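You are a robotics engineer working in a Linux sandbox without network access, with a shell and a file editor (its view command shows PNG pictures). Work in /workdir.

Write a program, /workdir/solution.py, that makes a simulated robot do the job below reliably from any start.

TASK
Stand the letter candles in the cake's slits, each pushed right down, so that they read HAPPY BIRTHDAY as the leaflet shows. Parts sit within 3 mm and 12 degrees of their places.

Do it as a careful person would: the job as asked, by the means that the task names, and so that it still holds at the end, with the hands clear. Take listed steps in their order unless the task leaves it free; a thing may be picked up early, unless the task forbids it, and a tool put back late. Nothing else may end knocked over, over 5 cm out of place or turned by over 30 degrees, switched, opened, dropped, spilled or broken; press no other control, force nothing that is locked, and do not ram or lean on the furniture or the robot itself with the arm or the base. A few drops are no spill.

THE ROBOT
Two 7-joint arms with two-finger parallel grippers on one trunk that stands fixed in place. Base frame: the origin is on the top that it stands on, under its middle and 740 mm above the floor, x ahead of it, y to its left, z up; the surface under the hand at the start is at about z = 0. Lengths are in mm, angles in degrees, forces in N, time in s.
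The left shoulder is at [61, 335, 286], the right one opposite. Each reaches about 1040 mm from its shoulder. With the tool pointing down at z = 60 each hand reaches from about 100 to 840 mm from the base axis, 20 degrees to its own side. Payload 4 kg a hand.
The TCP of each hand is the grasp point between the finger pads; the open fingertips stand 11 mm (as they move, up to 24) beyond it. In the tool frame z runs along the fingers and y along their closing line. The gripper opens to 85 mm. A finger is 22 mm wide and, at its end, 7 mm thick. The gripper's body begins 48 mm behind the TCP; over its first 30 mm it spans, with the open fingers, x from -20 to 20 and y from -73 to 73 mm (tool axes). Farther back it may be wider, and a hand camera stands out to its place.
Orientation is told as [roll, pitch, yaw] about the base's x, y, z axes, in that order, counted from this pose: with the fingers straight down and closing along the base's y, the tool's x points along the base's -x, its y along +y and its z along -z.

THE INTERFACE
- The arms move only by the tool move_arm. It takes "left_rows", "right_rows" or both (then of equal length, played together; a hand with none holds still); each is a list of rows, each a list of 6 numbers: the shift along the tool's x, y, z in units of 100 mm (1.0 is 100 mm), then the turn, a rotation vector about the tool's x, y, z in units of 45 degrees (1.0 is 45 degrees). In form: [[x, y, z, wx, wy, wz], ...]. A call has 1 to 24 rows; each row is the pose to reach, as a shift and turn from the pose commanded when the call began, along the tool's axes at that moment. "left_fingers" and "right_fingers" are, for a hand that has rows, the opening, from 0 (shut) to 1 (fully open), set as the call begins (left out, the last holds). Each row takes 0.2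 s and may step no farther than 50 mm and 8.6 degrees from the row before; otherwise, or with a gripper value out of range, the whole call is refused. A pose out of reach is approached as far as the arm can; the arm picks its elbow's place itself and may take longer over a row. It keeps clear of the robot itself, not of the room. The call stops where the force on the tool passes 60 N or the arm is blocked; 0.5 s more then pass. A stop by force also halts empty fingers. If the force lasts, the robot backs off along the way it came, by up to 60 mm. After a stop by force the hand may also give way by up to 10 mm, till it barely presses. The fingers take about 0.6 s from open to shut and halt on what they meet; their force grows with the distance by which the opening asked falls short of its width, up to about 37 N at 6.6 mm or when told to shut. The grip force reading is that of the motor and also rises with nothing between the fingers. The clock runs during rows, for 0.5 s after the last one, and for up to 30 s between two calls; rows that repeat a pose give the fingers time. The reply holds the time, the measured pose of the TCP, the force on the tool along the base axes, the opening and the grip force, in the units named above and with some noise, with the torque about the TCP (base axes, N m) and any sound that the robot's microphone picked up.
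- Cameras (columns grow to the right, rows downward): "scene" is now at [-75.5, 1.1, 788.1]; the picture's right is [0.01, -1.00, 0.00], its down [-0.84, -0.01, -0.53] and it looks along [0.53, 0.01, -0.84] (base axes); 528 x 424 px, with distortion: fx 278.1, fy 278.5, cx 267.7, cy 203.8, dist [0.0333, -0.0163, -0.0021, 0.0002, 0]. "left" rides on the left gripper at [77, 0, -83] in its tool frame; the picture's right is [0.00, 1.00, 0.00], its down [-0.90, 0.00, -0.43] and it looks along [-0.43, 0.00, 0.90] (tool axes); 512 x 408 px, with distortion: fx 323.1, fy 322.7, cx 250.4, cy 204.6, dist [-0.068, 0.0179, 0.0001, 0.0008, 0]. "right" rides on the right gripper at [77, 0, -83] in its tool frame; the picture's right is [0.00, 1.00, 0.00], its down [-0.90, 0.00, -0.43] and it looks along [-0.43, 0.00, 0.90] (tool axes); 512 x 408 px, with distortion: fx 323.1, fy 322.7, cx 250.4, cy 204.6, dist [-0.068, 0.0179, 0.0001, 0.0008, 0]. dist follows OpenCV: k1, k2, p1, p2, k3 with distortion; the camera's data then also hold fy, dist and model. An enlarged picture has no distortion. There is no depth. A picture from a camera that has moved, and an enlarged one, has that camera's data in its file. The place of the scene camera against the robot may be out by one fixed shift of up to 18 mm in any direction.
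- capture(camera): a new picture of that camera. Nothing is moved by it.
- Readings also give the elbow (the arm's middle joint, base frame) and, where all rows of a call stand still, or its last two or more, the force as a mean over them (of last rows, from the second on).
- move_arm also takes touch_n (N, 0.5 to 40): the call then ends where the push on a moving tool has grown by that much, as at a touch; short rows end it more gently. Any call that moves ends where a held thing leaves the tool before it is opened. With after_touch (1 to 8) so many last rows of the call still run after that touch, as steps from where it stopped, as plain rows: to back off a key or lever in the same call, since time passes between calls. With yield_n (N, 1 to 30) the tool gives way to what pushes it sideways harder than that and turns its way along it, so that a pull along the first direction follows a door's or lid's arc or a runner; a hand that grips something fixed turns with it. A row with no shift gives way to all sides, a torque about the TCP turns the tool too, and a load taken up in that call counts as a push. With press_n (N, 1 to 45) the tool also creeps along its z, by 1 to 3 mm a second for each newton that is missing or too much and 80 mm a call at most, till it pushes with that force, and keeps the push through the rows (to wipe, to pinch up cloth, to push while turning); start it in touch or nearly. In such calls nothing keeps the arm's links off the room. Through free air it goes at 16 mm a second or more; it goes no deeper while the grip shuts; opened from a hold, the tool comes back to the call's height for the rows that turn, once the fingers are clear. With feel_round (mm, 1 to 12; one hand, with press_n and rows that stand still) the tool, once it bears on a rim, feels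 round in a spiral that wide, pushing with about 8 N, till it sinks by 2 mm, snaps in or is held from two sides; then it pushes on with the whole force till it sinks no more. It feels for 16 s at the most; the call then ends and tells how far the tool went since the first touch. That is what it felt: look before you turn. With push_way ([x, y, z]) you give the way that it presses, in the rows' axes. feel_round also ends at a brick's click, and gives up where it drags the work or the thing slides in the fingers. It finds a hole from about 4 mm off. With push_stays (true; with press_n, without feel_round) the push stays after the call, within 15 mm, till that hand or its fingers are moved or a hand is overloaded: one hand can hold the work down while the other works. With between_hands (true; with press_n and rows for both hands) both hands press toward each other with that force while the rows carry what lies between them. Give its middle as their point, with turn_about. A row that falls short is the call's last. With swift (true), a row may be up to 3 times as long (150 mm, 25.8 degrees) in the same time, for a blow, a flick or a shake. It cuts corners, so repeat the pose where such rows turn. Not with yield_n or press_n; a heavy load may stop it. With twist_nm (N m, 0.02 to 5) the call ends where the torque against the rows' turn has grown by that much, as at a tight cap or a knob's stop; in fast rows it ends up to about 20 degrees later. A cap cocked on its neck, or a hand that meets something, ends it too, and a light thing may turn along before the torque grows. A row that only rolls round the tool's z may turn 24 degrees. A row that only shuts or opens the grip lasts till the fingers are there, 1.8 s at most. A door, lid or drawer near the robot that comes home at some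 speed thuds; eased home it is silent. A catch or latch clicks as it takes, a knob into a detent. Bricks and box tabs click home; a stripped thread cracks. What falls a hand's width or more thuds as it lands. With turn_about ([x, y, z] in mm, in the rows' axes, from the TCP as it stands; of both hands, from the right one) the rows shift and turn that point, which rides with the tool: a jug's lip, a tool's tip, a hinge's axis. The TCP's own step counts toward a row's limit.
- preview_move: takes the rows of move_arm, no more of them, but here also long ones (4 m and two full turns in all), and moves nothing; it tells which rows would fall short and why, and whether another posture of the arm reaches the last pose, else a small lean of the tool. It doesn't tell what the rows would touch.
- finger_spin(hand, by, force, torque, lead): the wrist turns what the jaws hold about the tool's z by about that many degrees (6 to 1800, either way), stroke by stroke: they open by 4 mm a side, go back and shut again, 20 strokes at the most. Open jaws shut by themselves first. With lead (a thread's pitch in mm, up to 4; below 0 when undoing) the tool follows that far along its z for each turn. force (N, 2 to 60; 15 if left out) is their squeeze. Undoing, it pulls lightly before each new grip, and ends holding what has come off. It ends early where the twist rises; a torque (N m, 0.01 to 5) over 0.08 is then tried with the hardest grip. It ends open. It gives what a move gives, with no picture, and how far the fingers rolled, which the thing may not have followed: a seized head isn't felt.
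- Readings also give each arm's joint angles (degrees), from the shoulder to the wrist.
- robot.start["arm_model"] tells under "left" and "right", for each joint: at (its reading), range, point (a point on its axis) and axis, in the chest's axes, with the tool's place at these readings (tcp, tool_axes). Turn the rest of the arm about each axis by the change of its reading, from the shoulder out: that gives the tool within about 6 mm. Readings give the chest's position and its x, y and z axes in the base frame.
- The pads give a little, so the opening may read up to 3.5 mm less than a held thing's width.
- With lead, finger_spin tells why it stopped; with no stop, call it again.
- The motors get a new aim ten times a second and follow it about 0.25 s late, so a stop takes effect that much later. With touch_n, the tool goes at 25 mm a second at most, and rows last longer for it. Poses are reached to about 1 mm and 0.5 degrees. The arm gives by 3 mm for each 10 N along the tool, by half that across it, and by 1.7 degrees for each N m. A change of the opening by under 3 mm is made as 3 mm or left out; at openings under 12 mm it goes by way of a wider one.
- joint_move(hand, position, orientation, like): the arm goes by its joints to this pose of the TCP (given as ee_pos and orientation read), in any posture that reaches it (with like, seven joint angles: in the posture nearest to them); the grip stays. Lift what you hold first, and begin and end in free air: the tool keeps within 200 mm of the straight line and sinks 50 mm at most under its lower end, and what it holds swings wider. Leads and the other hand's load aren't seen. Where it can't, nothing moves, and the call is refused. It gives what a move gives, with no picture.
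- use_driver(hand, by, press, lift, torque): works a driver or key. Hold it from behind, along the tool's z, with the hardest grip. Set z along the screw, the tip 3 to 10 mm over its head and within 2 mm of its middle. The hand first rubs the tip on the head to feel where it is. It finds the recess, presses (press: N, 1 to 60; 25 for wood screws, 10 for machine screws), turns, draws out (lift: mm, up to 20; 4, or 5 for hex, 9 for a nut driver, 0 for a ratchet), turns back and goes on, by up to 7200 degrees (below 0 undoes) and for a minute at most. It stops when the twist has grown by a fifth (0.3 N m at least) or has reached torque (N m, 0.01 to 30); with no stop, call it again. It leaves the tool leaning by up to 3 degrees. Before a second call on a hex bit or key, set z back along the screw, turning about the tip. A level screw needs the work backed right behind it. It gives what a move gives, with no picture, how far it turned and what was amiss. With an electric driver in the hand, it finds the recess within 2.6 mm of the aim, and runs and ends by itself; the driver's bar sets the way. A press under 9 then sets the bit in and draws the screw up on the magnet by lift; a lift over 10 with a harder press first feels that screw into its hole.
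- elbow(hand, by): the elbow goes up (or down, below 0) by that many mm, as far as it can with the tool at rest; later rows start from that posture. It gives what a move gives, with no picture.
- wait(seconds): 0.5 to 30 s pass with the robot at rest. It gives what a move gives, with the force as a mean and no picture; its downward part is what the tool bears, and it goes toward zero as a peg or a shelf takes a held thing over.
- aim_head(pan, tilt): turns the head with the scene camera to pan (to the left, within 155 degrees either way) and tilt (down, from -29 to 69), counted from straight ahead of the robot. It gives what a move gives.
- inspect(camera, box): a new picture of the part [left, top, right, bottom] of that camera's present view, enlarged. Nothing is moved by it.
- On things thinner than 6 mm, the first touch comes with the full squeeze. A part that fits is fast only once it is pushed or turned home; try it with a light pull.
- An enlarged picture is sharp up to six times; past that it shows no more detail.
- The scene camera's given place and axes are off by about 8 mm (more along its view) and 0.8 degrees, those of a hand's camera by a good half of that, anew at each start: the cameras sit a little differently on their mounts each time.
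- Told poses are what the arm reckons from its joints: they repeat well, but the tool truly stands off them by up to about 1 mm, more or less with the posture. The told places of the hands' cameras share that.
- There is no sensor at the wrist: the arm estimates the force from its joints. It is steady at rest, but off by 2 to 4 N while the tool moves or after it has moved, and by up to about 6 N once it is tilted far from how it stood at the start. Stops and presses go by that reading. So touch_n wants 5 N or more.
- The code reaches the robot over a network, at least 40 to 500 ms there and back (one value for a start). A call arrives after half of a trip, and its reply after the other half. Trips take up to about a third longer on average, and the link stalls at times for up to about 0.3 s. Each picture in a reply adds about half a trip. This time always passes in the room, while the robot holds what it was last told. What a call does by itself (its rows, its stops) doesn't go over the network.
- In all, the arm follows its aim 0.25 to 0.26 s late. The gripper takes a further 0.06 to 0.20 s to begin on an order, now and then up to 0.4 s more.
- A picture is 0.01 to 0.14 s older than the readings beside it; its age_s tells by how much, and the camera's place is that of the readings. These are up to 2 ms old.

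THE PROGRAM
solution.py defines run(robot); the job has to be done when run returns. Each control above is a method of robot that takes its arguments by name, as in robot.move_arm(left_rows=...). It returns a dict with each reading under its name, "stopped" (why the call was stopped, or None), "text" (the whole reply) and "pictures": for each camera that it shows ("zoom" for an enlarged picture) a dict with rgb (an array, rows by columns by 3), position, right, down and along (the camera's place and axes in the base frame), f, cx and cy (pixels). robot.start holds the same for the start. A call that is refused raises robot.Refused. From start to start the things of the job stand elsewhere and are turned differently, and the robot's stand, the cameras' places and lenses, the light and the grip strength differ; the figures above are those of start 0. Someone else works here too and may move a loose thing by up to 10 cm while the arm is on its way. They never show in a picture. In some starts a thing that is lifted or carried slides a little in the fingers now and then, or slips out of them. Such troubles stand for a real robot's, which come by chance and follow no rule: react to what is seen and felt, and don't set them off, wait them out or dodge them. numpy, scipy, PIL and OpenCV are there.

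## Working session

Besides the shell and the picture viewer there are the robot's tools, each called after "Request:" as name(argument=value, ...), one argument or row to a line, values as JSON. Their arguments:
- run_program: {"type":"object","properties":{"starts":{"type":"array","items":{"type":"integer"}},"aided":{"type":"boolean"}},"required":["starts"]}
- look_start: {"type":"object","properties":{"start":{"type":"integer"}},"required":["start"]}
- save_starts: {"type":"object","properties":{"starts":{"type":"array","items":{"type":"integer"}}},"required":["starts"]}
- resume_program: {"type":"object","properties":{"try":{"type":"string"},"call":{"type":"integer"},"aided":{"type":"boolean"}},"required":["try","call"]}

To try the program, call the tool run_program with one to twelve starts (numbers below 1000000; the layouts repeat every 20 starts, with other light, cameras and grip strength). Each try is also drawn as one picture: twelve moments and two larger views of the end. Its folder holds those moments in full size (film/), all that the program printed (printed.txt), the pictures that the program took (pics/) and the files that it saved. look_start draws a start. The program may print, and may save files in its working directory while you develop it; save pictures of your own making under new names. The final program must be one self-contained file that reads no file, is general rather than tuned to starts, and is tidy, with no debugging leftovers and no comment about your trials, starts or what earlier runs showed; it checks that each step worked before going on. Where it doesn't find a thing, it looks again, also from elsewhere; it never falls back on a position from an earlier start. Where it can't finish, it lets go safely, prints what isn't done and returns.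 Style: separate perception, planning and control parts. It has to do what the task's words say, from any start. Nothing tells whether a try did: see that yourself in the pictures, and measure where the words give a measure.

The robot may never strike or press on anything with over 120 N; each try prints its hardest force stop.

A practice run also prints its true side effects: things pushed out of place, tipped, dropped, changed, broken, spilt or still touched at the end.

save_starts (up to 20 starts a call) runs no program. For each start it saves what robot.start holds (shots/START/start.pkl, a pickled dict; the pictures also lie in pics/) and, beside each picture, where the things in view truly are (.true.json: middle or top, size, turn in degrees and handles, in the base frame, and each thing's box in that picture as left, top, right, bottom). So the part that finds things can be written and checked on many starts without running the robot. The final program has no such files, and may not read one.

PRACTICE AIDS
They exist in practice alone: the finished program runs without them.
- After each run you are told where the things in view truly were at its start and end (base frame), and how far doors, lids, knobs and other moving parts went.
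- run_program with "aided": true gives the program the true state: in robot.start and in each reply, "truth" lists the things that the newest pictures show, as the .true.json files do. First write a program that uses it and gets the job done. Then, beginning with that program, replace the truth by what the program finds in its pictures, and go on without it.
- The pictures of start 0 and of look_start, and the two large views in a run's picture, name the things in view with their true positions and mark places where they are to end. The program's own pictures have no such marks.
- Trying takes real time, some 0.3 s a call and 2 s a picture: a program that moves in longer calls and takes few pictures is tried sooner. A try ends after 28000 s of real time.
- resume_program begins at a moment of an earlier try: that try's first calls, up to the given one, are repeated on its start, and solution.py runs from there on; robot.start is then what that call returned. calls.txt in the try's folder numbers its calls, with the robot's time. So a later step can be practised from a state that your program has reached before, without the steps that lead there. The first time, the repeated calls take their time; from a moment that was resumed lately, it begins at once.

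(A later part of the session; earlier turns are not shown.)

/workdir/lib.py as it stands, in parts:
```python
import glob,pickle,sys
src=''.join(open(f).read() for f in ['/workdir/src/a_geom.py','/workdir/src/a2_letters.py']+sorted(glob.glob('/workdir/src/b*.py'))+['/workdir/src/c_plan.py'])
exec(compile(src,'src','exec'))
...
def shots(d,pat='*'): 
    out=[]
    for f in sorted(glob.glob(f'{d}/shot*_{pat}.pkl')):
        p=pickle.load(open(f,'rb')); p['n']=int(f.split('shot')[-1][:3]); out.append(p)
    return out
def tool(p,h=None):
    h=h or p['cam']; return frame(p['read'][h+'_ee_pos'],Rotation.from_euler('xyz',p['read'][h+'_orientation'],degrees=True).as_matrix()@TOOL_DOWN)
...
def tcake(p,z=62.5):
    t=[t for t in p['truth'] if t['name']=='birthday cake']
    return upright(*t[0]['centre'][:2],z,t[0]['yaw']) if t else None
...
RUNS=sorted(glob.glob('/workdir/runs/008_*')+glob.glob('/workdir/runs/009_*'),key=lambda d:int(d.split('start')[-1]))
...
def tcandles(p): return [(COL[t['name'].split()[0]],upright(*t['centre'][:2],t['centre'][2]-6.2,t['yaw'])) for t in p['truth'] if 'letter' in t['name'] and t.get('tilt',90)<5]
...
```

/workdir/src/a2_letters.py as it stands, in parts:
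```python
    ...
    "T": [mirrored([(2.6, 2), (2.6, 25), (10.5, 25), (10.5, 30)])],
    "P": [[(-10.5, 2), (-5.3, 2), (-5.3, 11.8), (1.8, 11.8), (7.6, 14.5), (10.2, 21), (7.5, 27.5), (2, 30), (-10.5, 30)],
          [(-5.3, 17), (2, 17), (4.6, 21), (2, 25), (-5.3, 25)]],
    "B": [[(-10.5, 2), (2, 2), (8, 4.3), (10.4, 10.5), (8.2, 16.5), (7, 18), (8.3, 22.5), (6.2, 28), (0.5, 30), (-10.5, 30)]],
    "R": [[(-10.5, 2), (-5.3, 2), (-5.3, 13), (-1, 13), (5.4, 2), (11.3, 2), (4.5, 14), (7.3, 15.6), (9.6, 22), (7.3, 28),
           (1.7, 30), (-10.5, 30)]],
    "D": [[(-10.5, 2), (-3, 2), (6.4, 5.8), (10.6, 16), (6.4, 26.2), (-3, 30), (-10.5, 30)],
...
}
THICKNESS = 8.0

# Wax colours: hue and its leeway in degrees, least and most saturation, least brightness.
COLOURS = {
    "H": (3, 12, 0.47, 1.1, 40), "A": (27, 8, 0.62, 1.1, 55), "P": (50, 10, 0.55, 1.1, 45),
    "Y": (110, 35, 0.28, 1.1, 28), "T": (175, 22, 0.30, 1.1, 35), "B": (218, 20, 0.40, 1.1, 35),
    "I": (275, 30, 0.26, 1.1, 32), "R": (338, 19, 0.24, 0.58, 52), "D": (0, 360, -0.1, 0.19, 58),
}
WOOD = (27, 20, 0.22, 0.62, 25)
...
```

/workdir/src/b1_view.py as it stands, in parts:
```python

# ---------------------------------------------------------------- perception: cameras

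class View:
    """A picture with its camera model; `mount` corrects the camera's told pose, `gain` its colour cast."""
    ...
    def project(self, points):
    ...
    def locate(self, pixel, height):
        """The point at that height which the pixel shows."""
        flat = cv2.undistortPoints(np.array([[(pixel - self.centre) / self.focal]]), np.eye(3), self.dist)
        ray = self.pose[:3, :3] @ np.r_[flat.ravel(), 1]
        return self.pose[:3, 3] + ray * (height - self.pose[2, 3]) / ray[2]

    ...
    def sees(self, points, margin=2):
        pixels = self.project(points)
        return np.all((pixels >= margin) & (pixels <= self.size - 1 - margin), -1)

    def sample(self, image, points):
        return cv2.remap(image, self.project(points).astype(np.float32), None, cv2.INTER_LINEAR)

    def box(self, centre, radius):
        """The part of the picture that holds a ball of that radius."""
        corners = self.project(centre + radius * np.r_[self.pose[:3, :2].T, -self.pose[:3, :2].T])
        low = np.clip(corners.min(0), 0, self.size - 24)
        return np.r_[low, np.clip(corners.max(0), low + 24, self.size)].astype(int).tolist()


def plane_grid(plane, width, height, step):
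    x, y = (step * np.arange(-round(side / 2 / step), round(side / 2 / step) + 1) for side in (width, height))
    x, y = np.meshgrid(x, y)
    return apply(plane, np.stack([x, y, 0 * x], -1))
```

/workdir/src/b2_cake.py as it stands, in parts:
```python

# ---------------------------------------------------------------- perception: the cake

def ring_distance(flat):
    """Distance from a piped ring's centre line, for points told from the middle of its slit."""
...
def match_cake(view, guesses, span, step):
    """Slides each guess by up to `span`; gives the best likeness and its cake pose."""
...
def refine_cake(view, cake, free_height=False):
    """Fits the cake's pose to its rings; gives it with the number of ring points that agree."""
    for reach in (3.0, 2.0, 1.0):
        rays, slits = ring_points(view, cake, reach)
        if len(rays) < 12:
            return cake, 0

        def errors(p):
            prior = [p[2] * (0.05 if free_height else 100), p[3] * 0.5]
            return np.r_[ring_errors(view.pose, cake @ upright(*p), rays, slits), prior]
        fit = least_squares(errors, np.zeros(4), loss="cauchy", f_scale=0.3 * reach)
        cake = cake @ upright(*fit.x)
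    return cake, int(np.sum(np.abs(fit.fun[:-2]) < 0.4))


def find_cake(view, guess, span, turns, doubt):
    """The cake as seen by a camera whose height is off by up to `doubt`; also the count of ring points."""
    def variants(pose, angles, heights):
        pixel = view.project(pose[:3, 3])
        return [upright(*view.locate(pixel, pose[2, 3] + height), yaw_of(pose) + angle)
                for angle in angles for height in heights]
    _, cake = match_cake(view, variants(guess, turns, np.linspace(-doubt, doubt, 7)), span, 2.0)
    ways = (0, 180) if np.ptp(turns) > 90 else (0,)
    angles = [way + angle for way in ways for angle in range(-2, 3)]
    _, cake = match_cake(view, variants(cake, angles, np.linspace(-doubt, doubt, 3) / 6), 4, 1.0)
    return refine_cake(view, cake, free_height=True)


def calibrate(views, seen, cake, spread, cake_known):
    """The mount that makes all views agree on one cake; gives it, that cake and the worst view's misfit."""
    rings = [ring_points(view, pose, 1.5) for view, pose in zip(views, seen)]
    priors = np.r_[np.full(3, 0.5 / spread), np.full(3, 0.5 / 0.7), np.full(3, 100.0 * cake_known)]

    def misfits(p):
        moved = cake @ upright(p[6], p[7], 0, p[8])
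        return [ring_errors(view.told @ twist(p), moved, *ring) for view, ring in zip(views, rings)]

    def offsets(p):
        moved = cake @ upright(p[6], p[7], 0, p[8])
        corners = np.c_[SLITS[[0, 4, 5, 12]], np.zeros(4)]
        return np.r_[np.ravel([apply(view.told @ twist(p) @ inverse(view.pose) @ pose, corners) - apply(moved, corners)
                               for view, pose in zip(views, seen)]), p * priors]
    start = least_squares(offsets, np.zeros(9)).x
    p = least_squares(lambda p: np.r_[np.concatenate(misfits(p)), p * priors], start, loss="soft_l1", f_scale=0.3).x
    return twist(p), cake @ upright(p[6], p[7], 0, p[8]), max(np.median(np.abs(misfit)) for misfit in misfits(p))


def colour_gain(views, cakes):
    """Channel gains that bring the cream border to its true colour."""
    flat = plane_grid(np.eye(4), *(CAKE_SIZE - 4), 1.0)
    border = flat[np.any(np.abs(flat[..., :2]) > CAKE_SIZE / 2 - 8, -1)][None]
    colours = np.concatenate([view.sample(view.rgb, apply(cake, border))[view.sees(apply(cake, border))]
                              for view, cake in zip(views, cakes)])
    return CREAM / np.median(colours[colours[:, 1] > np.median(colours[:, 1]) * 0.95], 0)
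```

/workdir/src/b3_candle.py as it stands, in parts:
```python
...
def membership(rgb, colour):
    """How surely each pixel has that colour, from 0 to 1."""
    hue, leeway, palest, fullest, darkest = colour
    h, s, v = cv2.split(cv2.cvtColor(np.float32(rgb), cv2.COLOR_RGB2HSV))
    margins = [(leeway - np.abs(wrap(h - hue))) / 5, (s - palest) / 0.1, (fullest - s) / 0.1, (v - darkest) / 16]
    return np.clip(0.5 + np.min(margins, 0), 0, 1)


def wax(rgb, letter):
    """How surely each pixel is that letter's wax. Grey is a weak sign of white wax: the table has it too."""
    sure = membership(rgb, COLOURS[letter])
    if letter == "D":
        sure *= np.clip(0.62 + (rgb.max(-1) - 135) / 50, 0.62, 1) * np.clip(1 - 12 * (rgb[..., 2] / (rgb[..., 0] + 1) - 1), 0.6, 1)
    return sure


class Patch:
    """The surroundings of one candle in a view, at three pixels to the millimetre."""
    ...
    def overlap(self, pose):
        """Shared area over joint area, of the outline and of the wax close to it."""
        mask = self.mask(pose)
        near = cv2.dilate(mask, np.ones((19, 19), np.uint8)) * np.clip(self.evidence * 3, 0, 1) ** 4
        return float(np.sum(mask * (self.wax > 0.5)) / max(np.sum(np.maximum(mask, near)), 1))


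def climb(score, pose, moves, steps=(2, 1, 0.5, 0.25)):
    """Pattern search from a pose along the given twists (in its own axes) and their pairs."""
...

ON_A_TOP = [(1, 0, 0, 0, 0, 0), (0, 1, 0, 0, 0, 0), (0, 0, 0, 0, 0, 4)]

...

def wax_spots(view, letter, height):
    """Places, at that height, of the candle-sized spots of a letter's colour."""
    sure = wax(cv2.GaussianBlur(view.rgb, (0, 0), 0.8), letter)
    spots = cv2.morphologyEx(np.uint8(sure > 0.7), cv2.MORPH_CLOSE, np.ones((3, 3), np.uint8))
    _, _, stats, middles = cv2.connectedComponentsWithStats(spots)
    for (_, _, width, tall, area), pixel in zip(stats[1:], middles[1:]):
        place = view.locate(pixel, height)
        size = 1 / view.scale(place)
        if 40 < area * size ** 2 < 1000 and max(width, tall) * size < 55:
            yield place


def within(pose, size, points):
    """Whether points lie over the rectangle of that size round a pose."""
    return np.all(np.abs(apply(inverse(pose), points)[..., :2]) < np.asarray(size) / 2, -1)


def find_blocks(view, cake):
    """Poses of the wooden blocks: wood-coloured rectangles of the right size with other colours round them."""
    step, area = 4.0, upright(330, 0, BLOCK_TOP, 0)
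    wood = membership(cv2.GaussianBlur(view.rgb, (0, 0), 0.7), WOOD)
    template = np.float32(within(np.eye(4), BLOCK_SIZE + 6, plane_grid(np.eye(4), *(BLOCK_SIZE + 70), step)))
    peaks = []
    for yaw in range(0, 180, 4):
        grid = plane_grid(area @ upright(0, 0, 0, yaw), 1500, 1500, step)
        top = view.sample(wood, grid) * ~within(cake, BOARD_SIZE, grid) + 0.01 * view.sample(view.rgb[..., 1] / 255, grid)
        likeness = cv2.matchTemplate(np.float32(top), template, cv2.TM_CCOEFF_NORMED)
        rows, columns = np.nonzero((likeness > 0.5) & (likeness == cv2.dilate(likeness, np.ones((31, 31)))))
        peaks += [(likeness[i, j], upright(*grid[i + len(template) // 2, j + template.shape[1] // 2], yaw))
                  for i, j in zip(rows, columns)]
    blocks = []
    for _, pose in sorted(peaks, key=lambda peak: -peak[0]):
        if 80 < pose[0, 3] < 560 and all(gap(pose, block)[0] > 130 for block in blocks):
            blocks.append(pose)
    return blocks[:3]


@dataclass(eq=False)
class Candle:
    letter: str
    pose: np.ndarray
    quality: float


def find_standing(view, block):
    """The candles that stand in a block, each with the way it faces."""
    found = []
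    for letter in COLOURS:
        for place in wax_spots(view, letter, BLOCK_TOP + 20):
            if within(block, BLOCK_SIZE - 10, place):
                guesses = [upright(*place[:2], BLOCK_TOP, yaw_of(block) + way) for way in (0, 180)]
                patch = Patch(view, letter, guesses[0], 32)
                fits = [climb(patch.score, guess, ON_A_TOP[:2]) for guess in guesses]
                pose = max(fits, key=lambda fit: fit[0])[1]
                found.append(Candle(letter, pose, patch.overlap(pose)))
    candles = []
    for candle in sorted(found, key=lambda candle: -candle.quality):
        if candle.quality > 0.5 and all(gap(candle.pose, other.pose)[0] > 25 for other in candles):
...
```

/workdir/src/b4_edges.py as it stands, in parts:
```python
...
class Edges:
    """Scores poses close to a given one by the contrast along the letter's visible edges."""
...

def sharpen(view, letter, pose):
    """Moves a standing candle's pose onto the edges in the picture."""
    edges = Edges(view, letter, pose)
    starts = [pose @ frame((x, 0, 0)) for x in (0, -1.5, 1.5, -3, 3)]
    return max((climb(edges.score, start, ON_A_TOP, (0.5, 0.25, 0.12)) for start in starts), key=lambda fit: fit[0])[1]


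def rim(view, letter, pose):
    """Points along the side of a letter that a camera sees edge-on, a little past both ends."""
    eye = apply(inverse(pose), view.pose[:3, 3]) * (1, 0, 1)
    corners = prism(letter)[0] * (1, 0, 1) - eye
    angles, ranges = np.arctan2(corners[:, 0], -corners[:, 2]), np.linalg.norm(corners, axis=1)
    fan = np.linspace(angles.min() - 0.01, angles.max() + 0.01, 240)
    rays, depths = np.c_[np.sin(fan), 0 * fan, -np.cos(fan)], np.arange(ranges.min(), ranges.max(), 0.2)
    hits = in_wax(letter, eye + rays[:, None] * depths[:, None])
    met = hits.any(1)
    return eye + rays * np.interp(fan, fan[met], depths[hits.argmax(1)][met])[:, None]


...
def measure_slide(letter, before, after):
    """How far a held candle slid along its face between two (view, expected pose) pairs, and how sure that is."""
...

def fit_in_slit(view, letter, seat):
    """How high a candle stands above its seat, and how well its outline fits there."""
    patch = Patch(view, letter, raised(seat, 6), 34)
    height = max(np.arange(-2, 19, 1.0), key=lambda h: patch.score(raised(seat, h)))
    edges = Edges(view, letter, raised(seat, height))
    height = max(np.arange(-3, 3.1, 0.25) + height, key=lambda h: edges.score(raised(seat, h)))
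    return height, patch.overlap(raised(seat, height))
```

```bash
cd /workdir && cp -r src src_old && cat > src/a_geom.py <<'E'
"""Stands the letter candles in the cake's slits so that they read HAPPY BIRTHDAY.

Lengths are in mm, angles in degrees, forces in N. A pose is a 4 x 4 matrix in the base frame.
The cake's frame lies in the middle of its top, with x along the writing and y away from the reader.
A candle's frame lies where its spike leaves the slit, with z up and x to the reader's right.
"""
import functools
import itertools
from collections import Counter
from dataclasses import dataclass

import cv2
import numpy as np
from scipy.optimize import least_squares
from scipy.spatial.transform import Rotation

# ================================================================ the things of the job

WORDS = "HAPPYBIRTHDAY"
STEPS = [(0, 1), (2, 3, 4), (5, 6, 7), (8, 9, 10), (11, 12)]  # the leaflet's steps, as slit numbers
SLITS = np.array([[30.0 * (i - 2), 32.0] for i in range(5)] + [[30.0 * (i - 3.5), -32.0] for i in range(8)])
CAKE_TOP, SEAT_HEIGHT = 62.5, 1.1
CAKE_SIZE, BOARD_SIZE = np.array([274.0, 156.0]), np.array([320.0, 200.0])
RING = np.array([8.35, 6.4])  # half axes of the cream ring round a slit
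BLOCK_TOP, BLOCK_SIZE = 27.8, np.array([190.0, 140.0])
THICKNESS, SPIKE = 8.0, 20.0
E
cat > src/a3_geom.py <<'E'


# ================================================================ geometry

SIDE = {"left": 1, "right": -1}
OTHER = {"left": "right", "right": "left"}
TOOL_DOWN = np.diag([-1.0, 1.0, -1.0])


def frame(position=(0, 0, 0), rotation=np.eye(3)):
    pose = np.eye(4)
    pose[:3, 3], pose[:3, :3] = position, rotation
    return pose


def turn(axis, degrees):
    c, s = np.cos(np.radians(degrees)), np.sin(np.radians(degrees))
    i, j = {"x": (1, 2), "y": (2, 0), "z": (0, 1)}[axis]
    rotation = np.eye(3)
    rotation[i, i] = rotation[j, j] = c
    rotation[i, j], rotation[j, i] = -s, s
    return rotation


def upright(x, y, z, yaw):
    return frame((x, y, z), turn("z", yaw))


def twist(values):
    """The pose for a shift and a rotation vector."""
    return frame(values[:3], Rotation.from_rotvec(values[3:6], degrees=True).as_matrix())


def untwist(pose):
    return np.r_[pose[:3, 3], Rotation.from_matrix(pose[:3, :3]).as_rotvec(degrees=True)]


def inverse(pose):
    return frame(-pose[:3, :3].T @ pose[:3, 3], pose[:3, :3].T)


def apply(pose, points):
    return np.asarray(points, float) @ pose[:3, :3].T + pose[:3, 3]


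def raised(pose, by):
    return frame((0, 0, by)) @ pose


def gap(a, b):
    """The distance and the angle between two poses."""
    step = untwist(inverse(a) @ b)
    return np.linalg.norm(step[:3]), np.linalg.norm(step[3:])


def yaw_of(pose):
    return np.degrees(np.arctan2(pose[1, 0], pose[0, 0]))


def wrap(degrees):
    return (degrees + 180) % 360 - 180


def within(pose, size, points):
    """Whether points lie over the rectangle of that size round a pose."""
    return np.all(np.abs(apply(inverse(pose), points)[..., :2]) < np.asarray(size) / 2, -1)


def plane_grid(plane, width, height, step):
    x, y = (step * np.arange(-round(side / 2 / step), round(side / 2 / step) + 1) for side in (width, height))
    x, y = np.meshgrid(x, y)
    return apply(plane, np.stack([x, y, 0 * x], -1))


def seat_pose(cake, slit):
    """The pose of a candle that is pushed right down in that slit."""
    return cake @ frame((*SLITS[slit], SEAT_HEIGHT))
E
python - <<'E'
import re
def sub(f,a,b,n=1):
    s=open(f).read(); assert a in s,(f,a); open(f,'w').write(s.replace(a,b) if n==0 else s.replace(a,b,n))
sub('src/a2_letters.py','THICKNESS = 8.0\n','')
sub('src/a2_letters.py','''    "P": [[(-10.5, 2), (-5.3, 2), (-5.3, 11.8), (1.8, 11.8), (7.6, 14.5), (10.2, 21), (7.5, 27.5), (2, 30), (-10.5, 30)],
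''','''    "P": [[(-10.5, 2), (-5.3, 2), (-5.3, 11.8), (1.8, 11.8), (7.6, 14.5), (10.2, 21), (7.5, 27.5), (2, 30),
           (-10.5, 30)],
''')
sub('src/a2_letters.py','''(6.2, 28), (0.5, 30), (-10.5, 30)]],''','''(6.2, 28), (0.5, 30),
           (-10.5, 30)]],''')
sub('src/a2_letters.py','''(9.6, 22), (7.3, 28),
           (1.7, 30)''','''(9.6, 22),
           (7.3, 28), (1.7, 30)''')
s=open('src/b1_view.py').read(); s=s[:s.index('\n\ndef plane_grid')]; s=s.replace('# ---------------------------------------------------------------- perception','# ================================================================ perception'); open('src/b1_view.py','w').write(s)
sub('src/b2_cake.py','# ---------------------------------------------------------------- perception: the cake\n\n','# ================================================================ perception: the cake\n\nRING_SAMPLES = 24\n\n\n')
sub('src/b2_cake.py','''gives it with the number of ring points that agree."""''','''gives it with the number of points of each ring that agree."""''')
sub('src/b2_cake.py','''            return cake, 0
''','''            return cake, np.zeros(len(SLITS), int)
''')
sub('src/b2_cake.py','''    return cake, int(np.sum(np.abs(fit.fun[:-2]) < 0.4))''','''    return cake, np.bincount(slits[np.abs(fit.fun[:-2]) < 0.4], minlength=len(SLITS))''')
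sub('src/b2_cake.py','also the count of ring points."""','also its ring point counts."""')
sub('src/b2_cake.py','''def calibrate(''','''def level_cake(view, cake):
    """The cake's pose moved along the line of sight to its known height."""
    return upright(*view.locate(view.project(cake[:3, 3]), CAKE_TOP), yaw_of(cake))


def calibrate(''')
sub('src/b3_candle.py','# ---------------------------------------------------------------- perception','# ================================================================ perception')
sub('src/b3_candle.py','''        sure *= np.clip(0.62 + (rgb.max(-1) - 135) / 50, 0.62, 1) * np.clip(1 - 12 * (rgb[..., 2] / (rgb[..., 0] + 1) - 1), 0.6, 1)
''','''        bright, bluish = rgb.max(-1) - 135, rgb[..., 2] / (rgb[..., 0] + 1) - 1
        sure *= np.clip(0.62 + bright / 50, 0.62, 1) * np.clip(1 - 12 * bluish, 0.6, 1)
''')
s=open('src/b3_candle.py').read()
i=s.index('ON_A_TOP = ['); j=s.index('def wax_spots'); k=s.index('def within(')
tail=s[j:k]
s=s[:i].rstrip()+'\n'
open('src/b3_candle.py','w').write(s)
s=open('src/b4_edges.py').read()
i=s.index('def sharpen('); j=s.index('def rim('); k=s.index('def fit_in_slit')
open('src/b4_edges.py','w').write(s[:i]+s[j:k].rstrip()+'\n')
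open('src/b5_find.py','w').write('''

# ================================================================ perception: finding the candles

ON_A_TOP = [(1, 0, 0, 0, 0, 0), (0, 1, 0, 0, 0, 0), (0, 0, 0, 0, 0, 4)]


@dataclass(eq=False)
class Candle:
    letter: str
    pose: np.ndarray
    quality: float


def fit_standing(view, candle, span):
    """A standing candle fitted anew within `span` of where it should be: by its outline, then by its edges."""
    patch = Patch(view, candle.letter, candle.pose, 24 + span)
    shifts = np.arange(-span, span + 1, 3)
    start = max((candle.pose @ frame((x, y, 0)) for x in shifts for y in shifts), key=patch.score)
    rough = climb(patch.score, start, ON_A_TOP)[1]
    edges = Edges(view, candle.letter, rough)
    fits = [climb(edges.score, rough @ frame((x, 0, 0)), ON_A_TOP, (0.5, 0.25, 0.12)) for x in (0, -1.5, 1.5, -3, 3)]
    return Candle(candle.letter, max(fits, key=lambda fit: fit[0])[1], patch.overlap(rough))


def fit_in_slit(view, letter, seat):
    """That letter fitted to a slit, at whatever height it may stand in it."""
    patch = Patch(view, letter, raised(seat, 6), 34)
    pose = max((raised(seat, height) for height in range(-2, 19)), key=patch.score)
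    if patch.overlap(pose) > 0.3:
        pose = max((raised(pose, by) for by in np.arange(-3, 3.1, 0.25)), key=Edges(view, letter, pose).score)
    return Candle(letter, pose, patch.overlap(pose))


def read_slit(view, cake, slit):
    """The candle that stands in a slit, or None."""
    for letter in dict.fromkeys(WORDS[slit] + WORDS):
        candle = fit_in_slit(view, letter, seat_pose(cake, slit))
        if candle.quality > (0.55 if letter == WORDS[slit] else 0.7):
            return candle
    return None


'''+tail+'''def find_blocks(view, cake):
    """The two wooden blocks: wood-coloured rectangles of the right size with other colours round them."""
    step = 4.0
    wood = membership(cv2.GaussianBlur(view.rgb, (0, 0), 0.7), WOOD)
    template = np.float32(within(np.eye(4), BLOCK_SIZE + 6, plane_grid(np.eye(4), *(BLOCK_SIZE + 70), step)))
    peaks = []
    for yaw in range(-180, 0, 4):
        grid = plane_grid(upright(330, 0, BLOCK_TOP, yaw), 1500, 1500, step)
        top = view.sample(wood, grid) * ~within(cake, BOARD_SIZE, grid) + view.sample(view.rgb[..., 1], grid) / 25500
        likeness = cv2.matchTemplate(np.float32(top), template, cv2.TM_CCOEFF_NORMED)
        rows, columns = np.nonzero((likeness > 0.5) & (likeness == cv2.dilate(likeness, np.ones((31, 31)))))
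        peaks += [(likeness[i, j], upright(*grid[i + len(template) // 2, j + template.shape[1] // 2], yaw))
                  for i, j in zip(rows, columns)]
    blocks = []
    for _, pose in sorted(peaks, key=lambda peak: -peak[0]):
        if 80 < pose[0, 3] < 560 and all(gap(pose, block)[0] > 130 for block in blocks):
            blocks.append(pose)
    return blocks[:2]


def distinct(candles):
    """Of candles that claim the same place, the one that fits best."""
    kept = []
    for candle in sorted(candles, key=lambda candle: -candle.quality):
        if all(gap(candle.pose, other.pose)[0] > 22 for other in kept):
            kept.append(candle)
    return kept


def find_standing(view, block):
    """The candles that stand in a block. A letter that hardly shows which way it faces follows its neighbours."""
    found = []
    for letter in COLOURS:
        for place in wax_spots(view, letter, BLOCK_TOP + 20):
            if within(block, BLOCK_SIZE - 10, place):
                guesses = [upright(*place[:2], BLOCK_TOP, yaw_of(block) + way) for way in (0, 180)]
                patch = Patch(view, letter, guesses[0], 32)
                (front, facing), (back, averted) = (climb(patch.score, guess, ON_A_TOP[:2]) for guess in guesses)
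                quality = patch.overlap(facing if front > back else averted)
                lead = (front - back) / max(front, back, 1) * (letter in "PBRD")
                if quality > 0.5:
                    found.append((letter, facing, averted, quality, lead))
    custom = 0.1 * np.sign(0.03 + sum(fit[-1] for fit in found))
    return distinct([Candle(letter, facing if lead + custom > 0 else averted, quality)
                     for letter, facing, averted, quality, lead in found])
''')
E
cat > src/c_plan.py <<'E'


# ================================================================ planning: postures and routes

UPPER_ARM, FOREARM, WRIST_TO_TCP = 420.8, 314.4, 309.5
TRAVEL_Z = 180.0  # a carried candle clears the standing ones
FRONT_X = 370.0  # the leaflets stand beyond this
OUT_OF_REACH = 100.0  # the strain of a posture that the arm can't take


def shoulder(hand):
    return np.array([60.0, 330.0 * SIDE[hand], 286.0])


def joint_signs(hand):
    s = SIDE[hand]
    return np.array([-s, 1, s, 1, s, 1, s])


def wrist(tool):
    return tool[:3, 3] - WRIST_TO_TCP * tool[:3, 2]


def zyz_angles(rotation, nearest_zero):
    """Of a rotation's two sets of z-y-z angles, the one whose given angle is nearest to zero."""
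    a = np.degrees(np.arctan2(rotation[1, 2], rotation[0, 2]))
    b = np.degrees(np.arccos(np.clip(rotation[2, 2], -1, 1)))
    c = np.degrees(np.arctan2(rotation[2, 1], -rotation[2, 0]))
    return min([a, b, c], [wrap(a + 180), -b, wrap(c + 180)], key=lambda angles: abs(angles[nearest_zero]))


def joint_angles(hand, tool, swivel=0):
    """The posture for a tool pose, with the elbow turned outward from upright by `swivel`."""
    line = wrist(tool) - shoulder(hand)
    reach = np.clip(np.linalg.norm(line), 150, UPPER_ARM + FOREARM - 0.01)
    bend = np.degrees(np.arccos((reach ** 2 - UPPER_ARM ** 2 - FOREARM ** 2) / (2 * UPPER_ARM * FOREARM)))
    lift = np.degrees(np.arccos((reach ** 2 + UPPER_ARM ** 2 - FOREARM ** 2) / (2 * UPPER_ARM * reach)))
    upper = (turn("z", np.degrees(np.arctan2(line[1], line[0])))
             @ turn("y", np.degrees(np.arctan2(np.hypot(*line[:2]), line[2])))
             @ turn("z", -swivel * SIDE[hand]) @ turn("y", -lift))
    rest = (upper @ turn("y", bend)).T @ tool[:3, :3] @ turn("z", 180)
    return np.array([*zyz_angles(upper, 2), bend, *zyz_angles(rest, 0)]) * joint_signs(hand)


def tool_pose(hand, joints):
    pose = frame(shoulder(hand))
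    lengths = (0, 0, UPPER_ARM, 0, FOREARM, 0, WRIST_TO_TCP)
    for axis, angle, length in zip("zyzyzyz", joints * joint_signs(hand), lengths):
        pose = pose @ frame(rotation=turn(axis, angle)) @ frame((0, 0, length))
    return pose @ frame(rotation=turn("z", 180))


def aloft(tool):
    """The tool lifted straight up to the travelling height."""
    return raised(tool, max(0.0, TRAVEL_Z - tool[2, 3]))


def standoff(tool):
    """The tool backed off along its fingers to the travelling height, from where its camera sees past them."""
    return tool @ frame((0, 0, max(0.0, TRAVEL_Z - tool[2, 3]) / min(tool[2, 2], -0.5)))


def strain(hand, poses, swivel):
    """A cost for coming close to the joints' limits or to the other shoulder in any of these poses."""
    total, joints = 0.0, [joint_angles(hand, pose, swivel) for pose in poses]
    for pose, q in zip(poses, joints):
        clearance = min(np.linalg.norm(p - shoulder(OTHER[hand])) for p in (wrist(pose), apply(pose, (0, 0, -200))))
        spare = np.array([(145 - q[3]) / 12, (q[3] - 15) / 30, (117 - abs(q[5])) / 20, (175 - abs(q[6])) / 30,
                          (clearance - 130) / 100])
        total += 7 * np.sum(np.clip(1 - spare, 0, None) ** 2) + OUT_OF_REACH * np.sum(spare < 0.2)
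    return total + OUT_OF_REACH * (np.ptp([q[4] + q[6] for q in joints]) > 150) + (swivel / 20) ** 2


def best_swivel(hand, tool):
    """The least strain of working at a pose, and the elbow's swivel for it."""
    poses = [tool, aloft(tool), standoff(tool)]
    plain = strain(hand, poses, 0)
    if plain < 1:
        return plain, 0
    return min((plain, 0), *((strain(hand, poses, swivel), swivel) for swivel in (20, -20, 40)))


def route(hand, start, goal, depth=0):
    """Postures to pass so that a swing of the joints neither dips nor bulges toward the leaflets."""
    ends = [tool_pose(hand, q)[:3, 3] for q in (start, goal)]
    points = np.array([tool_pose(hand, q)[:3, 3] for q in np.linspace(start, goal, 11)])
    low, far = min(TRAVEL_Z, *(end[2] for end in ends)), max(FRONT_X, *(end[0] for end in ends))
    direct = np.linalg.norm(points - np.linspace(*ends, 11), axis=1).max() < 170
    if depth == 2 or (direct and points[:, 2].min() > low - 12 and points[:, 0].max() < far + 12):
        return [goal]
    middle = (start + goal) / 2
    via = tool_pose(hand, middle)
    via[0, 3], via[2, 3] = min(via[0, 3], far - 20), max(via[2, 3], low + 10)
    while joint_angles(hand, via)[3] > 138:
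        via = raised(via, 10)
    q = joint_angles(hand, via)
    q[6] = np.clip(middle[6] + wrap(q[6] - middle[6]), -170, 170)
    return route(hand, start, q, depth + 1) + route(hand, q, goal, depth + 1)


def looking_down(hand, x, y, z, yaw):
    return frame((x, y, z), turn("z", yaw * SIDE[hand]) @ TOOL_DOWN)


def park_pose(hand):
    """Out at the side, where the arm hides nothing from the scene camera."""
    return looking_down(hand, 225, 625 * SIDE[hand], 230, 180)


def lookout_poses(hand):
    return [looking_down(hand, 330, y * SIDE[hand], 330, yaw) for y, yaw in ((300, 180), (0, 180), (300, 60))]


def calibration_poses(hand, cake):
    """Views of the cake from several sides and heights."""
    views = ((230, 40, 50), (190, 130, -50), (170, 130, 50), (200, 220, 0))
    return [looking_down(hand, *cake[:2, 3], z, yaw) @ frame((-20, aside, 0)) for z, yaw, aside in views]


# ================================================================ planning: grips and order

@dataclass(eq=False)
class Move:
    """One candle's way to its slit; `grip` is the tool's pose in the candle's frame."""
    candle: Candle
    slit: int
    hand: str
    grip: np.ndarray


def face_grip(side, lean):
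    """A pinch of the letter's two faces, with the camera to one side and the fingers leaning along the face."""
    rotation = np.diag([side, -side, -1.0]) @ turn("y", -lean)
    pad_middle = (0, 0, 8 + 8 * abs(np.sin(np.radians(lean))) - 11 * rotation[2, 2])
    return frame(pad_middle - 13 * rotation[:, 2], rotation)


def is_seated(candle, slit):
    return bool(candle) and candle.letter == WORDS[slit] and candle.pose[2, 3] < CAKE_TOP + SEAT_HEIGHT + 2.5


def plan_move(cake, slits, stock, active, failures):
    """The easiest move of the earliest step that can be worked on, or None."""
    for step in STEPS:
        pairs = [(candle, slit) for slit in step for candle in stock
                 if candle.letter == WORDS[slit] and slits[slit] in (None, candle)]
        options = []
        for (candle, slit), hand, side, lean in itertools.product(pairs, SIDE, (1, -1), range(-35, 16, 5)):
            grip = face_grip(side, lean)
            strained = sum(best_swivel(hand, pose @ grip)[0] for pose in (candle.pose, seat_pose(cake, slit)))
            cost = strained + (lean / 15) ** 2 + np.linalg.norm(wrist(candle.pose @ grip) - shoulder(hand)) / 150
            cost += 3 * (hand != active) + 0.5 * (side < 0) + 8 * failures[candle.letter, hand, side]
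            if strained < OUT_OF_REACH:
                options.append((cost, Move(candle, slit, hand, grip)))
        if options:
            return min(options, key=lambda option: option[0])[1]
    return None
E
cat > src/d_ctl.py <<'E'


# ================================================================ control: arms and cameras

class Setback(Exception):
    """A step didn't work, so the scene has to be looked at afresh."""


class Arm:
    """One arm; `aim` is the pose last commanded, and `gripping` tells that a candle should be in its fingers."""

    def __init__(self, body, hand):
        self.body, self.hand = body, hand
        self.aim, self.gripping = self.pose, False

    def reading(self, name):
        return self.body.state[f"{self.hand}_{name}"]

    @property
    def pose(self):
        rotation = Rotation.from_euler("xyz", self.reading("orientation"), degrees=True).as_matrix()
        return frame(self.reading("ee_pos"), rotation @ TOOL_DOWN)

    def arrive(self, reply, goal):
        """Takes in a move's outcome; tells whether the tool got there with what it held."""
        shift, angle = gap(self.pose, goal)
        arrived = not reply["stopped"] and shift < 3 and angle < 2
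        self.aim = goal @ twist(0.3 * untwist(inverse(goal) @ self.pose)) if arrived else self.pose
        if self.gripping and self.reading("finger_gap") < 1.5:
            self.gripping = False
            raise Setback("the candle is not in the fingers")
        return arrived

    def follow(self, waypoints, opening=None, step=48.0, **options):
        """Goes through the waypoints in straight lines; tells whether it got to the last."""
        poses = []
        for last, waypoint in itertools.pairwise([self.aim, *waypoints]):
            move = untwist(inverse(last) @ waypoint)
            count = int(max(np.linalg.norm(move[:3]) / step, np.linalg.norm(move[3:]) / 8)) + 1
            poses += [last @ twist(move * k / count) for k in range(1, count + 1)]
        if opening is not None:
            options[f"{self.hand}_fingers"] = opening / 85
        for first in range(0, len(poses), 24):
            part = poses[first:first + 24]
            rows = [(untwist(inverse(self.aim) @ pose) / [100, 100, 100, 45, 45, 45]).tolist() for pose in part]
            if not self.arrive(self.body.call("move_arm", **{f"{self.hand}_rows": rows}, **options), part[-1]):
                return False
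        return True

    def glide(self, *waypoints, **options):
        """As `follow`, where nothing should be in the way."""
        if not self.follow(waypoints, **options):
            raise Setback(f"the {self.hand} arm fell short")

    def travel(self, goal):
        """Lifts the tool and swings it to the standoff of a goal."""
        if self.aim[2, 3] < TRAVEL_Z - 3:
            self.follow([aloft(self.aim)])
        last = joint_angles(self.hand, standoff(goal), best_swivel(self.hand, goal)[1])
        for joints in route(self.hand, np.array(self.reading("joint angles")), last):
            pose = tool_pose(self.hand, joints)
            angles = Rotation.from_matrix(pose[:3, :3] @ TOOL_DOWN).as_euler("xyz", degrees=True)
            reply = self.body.call("joint_move", hand=self.hand, position=pose[:3, 3].tolist(),
                                   orientation=angles.tolist(), like=joints.tolist())
            if not self.arrive(reply, pose):
                raise Setback(f"the {self.hand} arm fell short")

    def park(self):
        if gap(self.aim, park_pose(self.hand))[0] > 10:
            if self.aim[0, 3] > FRONT_X and self.aim[2, 3] > TRAVEL_Z + 60:
                self.follow([frame((FRONT_X, self.aim[1, 3], max(self.aim[2, 3], 310)), self.aim[:3, :3])])
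            self.travel(park_pose(self.hand))

    def close(self):
        self.gripping = True
        self.follow([self.aim], 0)

    def open(self, opening):
        self.gripping = False
        self.follow([self.aim], opening)


class Body:
    """The robot with its latest readings. One arm works at a time while the other is parked."""

    def __init__(self, robot):
        self.robot, self.state = robot, robot.start
        self.arms = {hand: Arm(self, hand) for hand in SIDE}
        self.active = None

    def call(self, name, **arguments):
        try:
            reply = getattr(self.robot, name)(**arguments)
        except self.robot.Refused as refusal:
            raise Setback(f"{name} was refused: {refusal}") from refusal
        if "left_ee_pos" in reply:
            self.state = reply
        return reply

    def use(self, hand):
        self.arms[OTHER[hand]].park()
        self.active = hand
        return self.arms[hand]

    def park(self):
        for arm in sorted(self.arms.values(), key=lambda arm: arm.hand != self.active):
            arm.park()
        self.active = None


class Eyes:
    """The three cameras, with what has been learnt of their mounts and colour casts."""

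    def __init__(self, body):
        self.body, self.first = body, body.robot.start["pictures"]
        self.mounts = {camera: np.eye(4) for camera in self.first}
        self.gains = {camera: np.ones(3) for camera in self.first}
        self.first_tools = {hand: arm.pose for hand, arm in body.arms.items()}

    def look(self, camera):
        picture = self.body.call("capture", camera=camera)["pictures"][camera]
        return View(picture, self.mounts[camera], self.gains[camera])

    def zoom(self, camera, centre, radius):
        lens = View(self.first[camera], self.mounts[camera])
        if camera in SIDE:
            lens.pose = self.body.arms[camera].pose @ inverse(self.first_tools[camera]) @ lens.pose
        picture = self.body.call("inspect", camera=camera, box=lens.box(centre, radius))["pictures"]["zoom"]
        return View(picture, self.mounts[camera], self.gains[camera])

    def learn(self, camera, views, seen, cake, cake_known):
        """Calibrates a camera on its views of the cake; gives the cake's pose."""
        mount, cake, misfit = calibrate(views, seen, cake, 5 if camera in SIDE else 14, cake_known)
        if misfit > 0.25:
            raise Setback(f"the {camera} camera's views of the cake don't agree")
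        self.mounts[camera], self.gains[camera] = mount, self.gains[camera] * colour_gain(views, seen)
        return cake

    def lookouts(self):
        """Cameras to search with, each brought to its place in turn."""
        self.body.park()
        yield "scene"
        for hand in SIDE:
            for pose in lookout_poses(hand):
                self.body.use(hand).travel(pose)
                yield hand
E
cat > src/e_job.py <<'E'


# ================================================================ control: the job

PICK_OPENING, RELEASE_OPENING = 26, 22
CLEAR_HEIGHT = 38  # above a grip, the fingers are clear of the letter
PUSH_PAST = 1.5  # past its seat, a candle presses too lightly to dent the cake
ROUNDS = 14


@dataclass(eq=False)
class Load:
    """A candle in the fingers, with the (view, pose) pair that shows how it sat there at first."""
    move: Move
    grip: np.ndarray
    reference: tuple
    attempts: int = 0


class Job:
    def __init__(self, robot):
        self.body = Body(robot)
        self.eyes = Eyes(self.body)
        self.calibrated, self.cake, self.load = False, None, None
        self.slits, self.stock = [None] * len(WORDS), []
        self.failures = Counter()

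    # ---- looking

    def spot_cake(self):
        """Searches for the cake; gives the camera that saw it, its view and the pose seen."""
        guesses = [upright(330, 0, CAKE_TOP, yaw) for yaw in range(0, 180, 5)]
        for camera in self.eyes.lookouts():
            _, guess = match_cake(self.eyes.look(camera), guesses, 360, 4.0)
            view = self.eyes.zoom(camera, guess[:3, 3], 180)
            seen, counts = find_cake(view, guess, 30, (-4, 0, 4, 176, 180, 184), 6 if self.calibrated else 36)
            if np.sum(counts >= 4) >= 10:
                self.cake = level_cake(view, seen)
                return camera, view, seen
        raise Setback("the cake is not to be seen")

    def calibrate(self):
        """Learns how each camera sits, from the rings on the cake."""
        _, _, before = self.spot_cake()
        for hand in SIDE:
            arm, views = self.body.use(hand), []
            for pose in calibration_poses(hand, self.cake):
                arm.travel(pose)
                arm.glide(pose, opening=PICK_OPENING)
                views.append(self.eyes.look(hand))
            seen, counts = zip(*(find_cake(view, self.cake, 50, (0,), 21) for view in views))
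            if min(map(sum, counts)) < 80:
                raise Setback(f"the {hand} camera doesn't find the cake")
            cake = self.cake = self.eyes.learn(hand, views, seen, self.cake, cake_known=False)
        camera, view, after = self.spot_cake()
        if camera == "scene":
            if gap(before, after)[0] > 8:
                raise Setback("the cake has moved")
            self.eyes.learn(camera, [view], [after], cake, cake_known=True)
        self.calibrated = True

    def unfinished(self):
        return [slit for slit, candle in enumerate(self.slits) if not is_seated(candle, slit)]

    def missing(self):
        """The letters that are still needed but nowhere to be found."""
        at_hand = self.stock + ([self.load.move.candle] if self.load else [])
        return Counter(WORDS[slit] for slit in self.unfinished()) - Counter(candle.letter for candle in at_hand)

    def survey(self):
        """Finds the cake, what stands in its slits, and the candles that are still needed."""
        if self.load and not self.body.arms[self.load.move.hand].gripping:
            self.load = None
        _, view, _ = self.spot_cake()
        self.slits = [read_slit(view, self.cake, slit) for slit in range(len(WORDS))]
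        self.stock = [self.slits[slit] for slit in self.unfinished() if self.slits[slit]]
        lookouts = self.eyes.lookouts()
        while self.missing() and (camera := next(lookouts, None)):
            for block in find_blocks(self.eyes.look(camera), self.cake):
                self.stock = distinct(self.stock + find_standing(self.eyes.zoom(camera, block[:3, 3], 125), block))

    def sight(self, hand, candle, span):
        """A closer look at a standing candle."""
        candle = fit_standing(self.eyes.zoom(hand, apply(candle.pose, (0, 0, 16)), 28 + span), candle, span)
        if candle.quality < 0.5:
            raise Setback(f"the {candle.letter} is not where it stood")
        return candle

    # ---- handling

    def pick(self, move):
        """Takes a standing candle by its faces and lifts it out."""
        arm = self.body.use(move.hand)
        arm.travel(move.candle.pose @ move.grip)
        candle = self.sight(move.hand, move.candle, 9)
        arm.glide(raised(candle.pose @ move.grip, CLEAR_HEIGHT), opening=PICK_OPENING)
        candle = self.sight(move.hand, candle, 3)
        goal = candle.pose @ move.grip
        arm.follow([goal], touch_n=8)
        if gap(arm.pose, goal)[0] > 3:
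            raise Setback(f"the fingers met something above the {candle.letter}")
        try:
            arm.close()
            if abs(arm.reading("finger_gap") - THICKNESS) > 2:
                raise Setback(f"the {candle.letter} sits askew in the fingers")
        except Setback:
            arm.open(PICK_OPENING)
            raise
        grip = move.grip @ twist(untwist(inverse(goal) @ arm.pose) * (1, 0, 1, 0, 1, 0))
        self.stock.remove(move.candle)
        self.slits = [None if other is move.candle else other for other in self.slits]
        move.candle = candle
        self.load = Load(move, grip, self.view_load(arm, grip))
        arm.glide(*(raised(arm.aim, height) for height in (12, 24, 60)), aloft(arm.aim))

    def view_load(self, arm, grip):
        pose = arm.pose @ inverse(grip)
        return self.eyes.zoom(arm.hand, apply(pose, (0, 0, 14)), 26), pose

    def present_grip(self, arm):
        """The grip on the load, after whatever it has slid in the fingers."""
        load = self.load
        slide, likeness = measure_slide(load.move.candle.letter, load.reference, self.view_load(arm, load.grip))
        return frame(-slide) @ load.grip if likeness > 0.4 else load.grip

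    def lower_into(self, arm, seat, grip):
        """Lowers the load by touch and pushes it down; tells whether its spike went in."""
        goal = seat @ grip
        arm.follow([raised(goal, SPIKE + 3), raised(goal, -PUSH_PAST)], step=4, touch_n=7)
        return arm.pose[2, 3] - goal[2, 3] < 7

    def let_go(self, arm):
        arm.open(RELEASE_OPENING)
        self.load = None
        arm.glide(raised(arm.aim, CLEAR_HEIGHT))

    def deliver(self):
        """Carries the load to its slit, pushes it right down and lets go."""
        load, slit = self.load, self.load.move.slit
        arm = self.body.use(load.move.hand)
        load.attempts += 1
        arm.travel(seat_pose(self.cake, slit) @ load.grip)
        cake, counts = refine_cake(self.eyes.look(arm.hand), self.cake)
        if counts[slit] < 10:
            raise Setback(f"the slit for the {WORDS[slit]} is not where it was")
        self.cake = cake
        arm.glide(*(raised(seat_pose(cake, slit) @ load.grip, height) for height in (62, 35)))
        cake, counts = refine_cake(self.eyes.look(arm.hand), cake)
        seat = seat_pose(cake if counts.sum() > 40 else self.cake, slit)
        if not self.lower_into(arm, seat, self.present_grip(arm)):
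            raise Setback(f"the {WORDS[slit]} didn't enter its slit")
        self.let_go(arm)
        candle = fit_in_slit(self.eyes.zoom(arm.hand, apply(seat, (0, 0, 18)), 36), WORDS[slit], seat)
        if candle.quality < 0.4 or gap(candle.pose, seat)[0] > 6:
            raise Setback(f"the {WORDS[slit]} doesn't look seated")
        self.slits[slit] = Candle(candle.letter, seat, candle.quality)

    def put_back(self):
        """Lowers the load to where it was taken from and lets go."""
        arm, home = self.body.use(self.load.move.hand), self.load.move.candle.pose
        arm.travel(home @ self.load.grip)
        arm.glide(*(raised(home @ self.load.grip, height) for height in (62, 35)))
        self.lower_into(arm, home, self.present_grip(arm))
        self.let_go(arm)

    def work(self):
        """Moves candles into slits for as long as there are both; tells whether it moved any."""
        busy = bool(self.load)
        if self.load:
            move = self.load.move
            reach = best_swivel(move.hand, seat_pose(self.cake, move.slit) @ move.grip)[0]
            if self.load.attempts >= 3 or self.slits[move.slit] or reach >= OUT_OF_REACH:
                self.put_back()
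                return True
            self.deliver()
        while move := plan_move(self.cake, self.slits, self.stock, self.body.active, self.failures):
            busy, choice = True, (move.candle.letter, move.hand, np.sign(move.grip[0, 0]))
            self.failures[choice] += 1
            self.pick(move)
            self.deliver()
            self.failures[choice] -= 1
        return busy

    def finish(self):
        """Leaves the hands empty and clear, and tells what isn't done."""
        try:
            if self.load and self.body.arms[self.load.move.hand].gripping:
                self.put_back()
            self.body.park()
        except Setback as setback:
            print(f"The hands may not be clear: {setback}.")
        left = ", ".join(f"{WORDS[slit]} (slit {slit + 1})" for slit in self.unfinished())
        print(f"Not done: {left}." if left else "All candles are seated: HAPPY BIRTHDAY.")


def run(robot):
    job = Job(robot)
    for _ in range(ROUNDS):
        try:
            if not job.calibrated:
                job.calibrate()
            job.survey()
            if not job.work():
                break
        except Setback as setback:
            print(f"Looking again: {setback}.")
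    job.finish()
E
mv src/dbg.py src/e_aid.py src_old/ 2>/dev/null
cat > src/z_dev.py <<'E'


# ---- DEV ONLY
import pickle, time
np.set_printoptions(precision=1, suppress=True, linewidth=200)
LOG = open("log.txt", "w")
def log(*a): print(*a, file=LOG, flush=True)
COL = dict(red="H", orange="A", yellow="P", green="Y", blue="B", purple="I", pink="R", teal="T", white="D")
DEV = dict(n=0, truth=None, job=None)
_call = Body.call
def call(self, name, **a):
    DEV['n'] += 1
    r = _call(self, name, **a)
    if r.get('truth'): DEV['truth'] = r['truth']
    if name in ('move_arm', 'joint_move'):
        h = a.get("hand") or ("left" if "left_rows" in a else "right")
        extra = [l for l in r['text'].split('\n') if l and not l.startswith(('left', 'right', 'chest', 'head', 'time'))]
        log(f"{DEV['n']} {name} {h} t={r['time']} {r[h+'_ee_pos']} {r[h+'_orientation']} J{np.round(r[h+'_joint angles']).astype(int).tolist()} F{r[h+'_contact_force']} g={r[h+'_finger_gap']} {(r['stopped'] or '')[:110]}", *[e[:100] for e in extra if not e.startswith('stopped')])
    return r
Body.call = call
def _shot(f, tag):
    def g(self, camera, *a):
        v = f(self, camera, *a)
        d = dict(v.__dict__); d['rgb'] = np.uint8(np.clip(v.rgb, 0, 255))
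        who = __import__('sys')._getframe(1).f_code.co_name
        pickle.dump(dict(view=d, cam=camera, args=a, truth=DEV['truth'], tools={h: m.pose for h, m in self.body.arms.items()}), open(f"v{DEV['n']:03d}_{who}.pkl", 'wb'))
        return v
    return g
Eyes.look = _shot(Eyes.look, 'look'); Eyes.zoom = _shot(Eyes.zoom, 'zoom')
def P(p): return f"({p[0,3]:.1f},{p[1,3]:.1f},{p[2,3]:.1f} y{yaw_of(p):.1f})"
def spy(name, fmt):
    f = globals()[name]
    def g(*a, **k):
        r = f(*a, **k); s = fmt(r, *a)
        if s: log(f"   @{DEV['n']} {name}", s)
        return r
    globals()[name] = g
def true_in_hand(pose, letter):
    c = [t for t in DEV['truth'] or [] if 'letter' in t['name'] and COL[t['name'].split()[0]] == letter]
    if not c: return ''
    t = min(c, key=lambda t: np.linalg.norm(t['centre'] - pose[:3, 3]))
    return f"true {apply(inverse(pose), t['centre']) - (0, 0, 6.2)}"
spy('find_cake', lambda r, *a: f"{P(r[0])} {r[1]}")
spy('calibrate', lambda r, *a: f"{untwist(r[0])} {P(r[1])} {r[2]:.2f}")
spy('find_blocks', lambda r, *a: ' '.join(P(b) for b in r))
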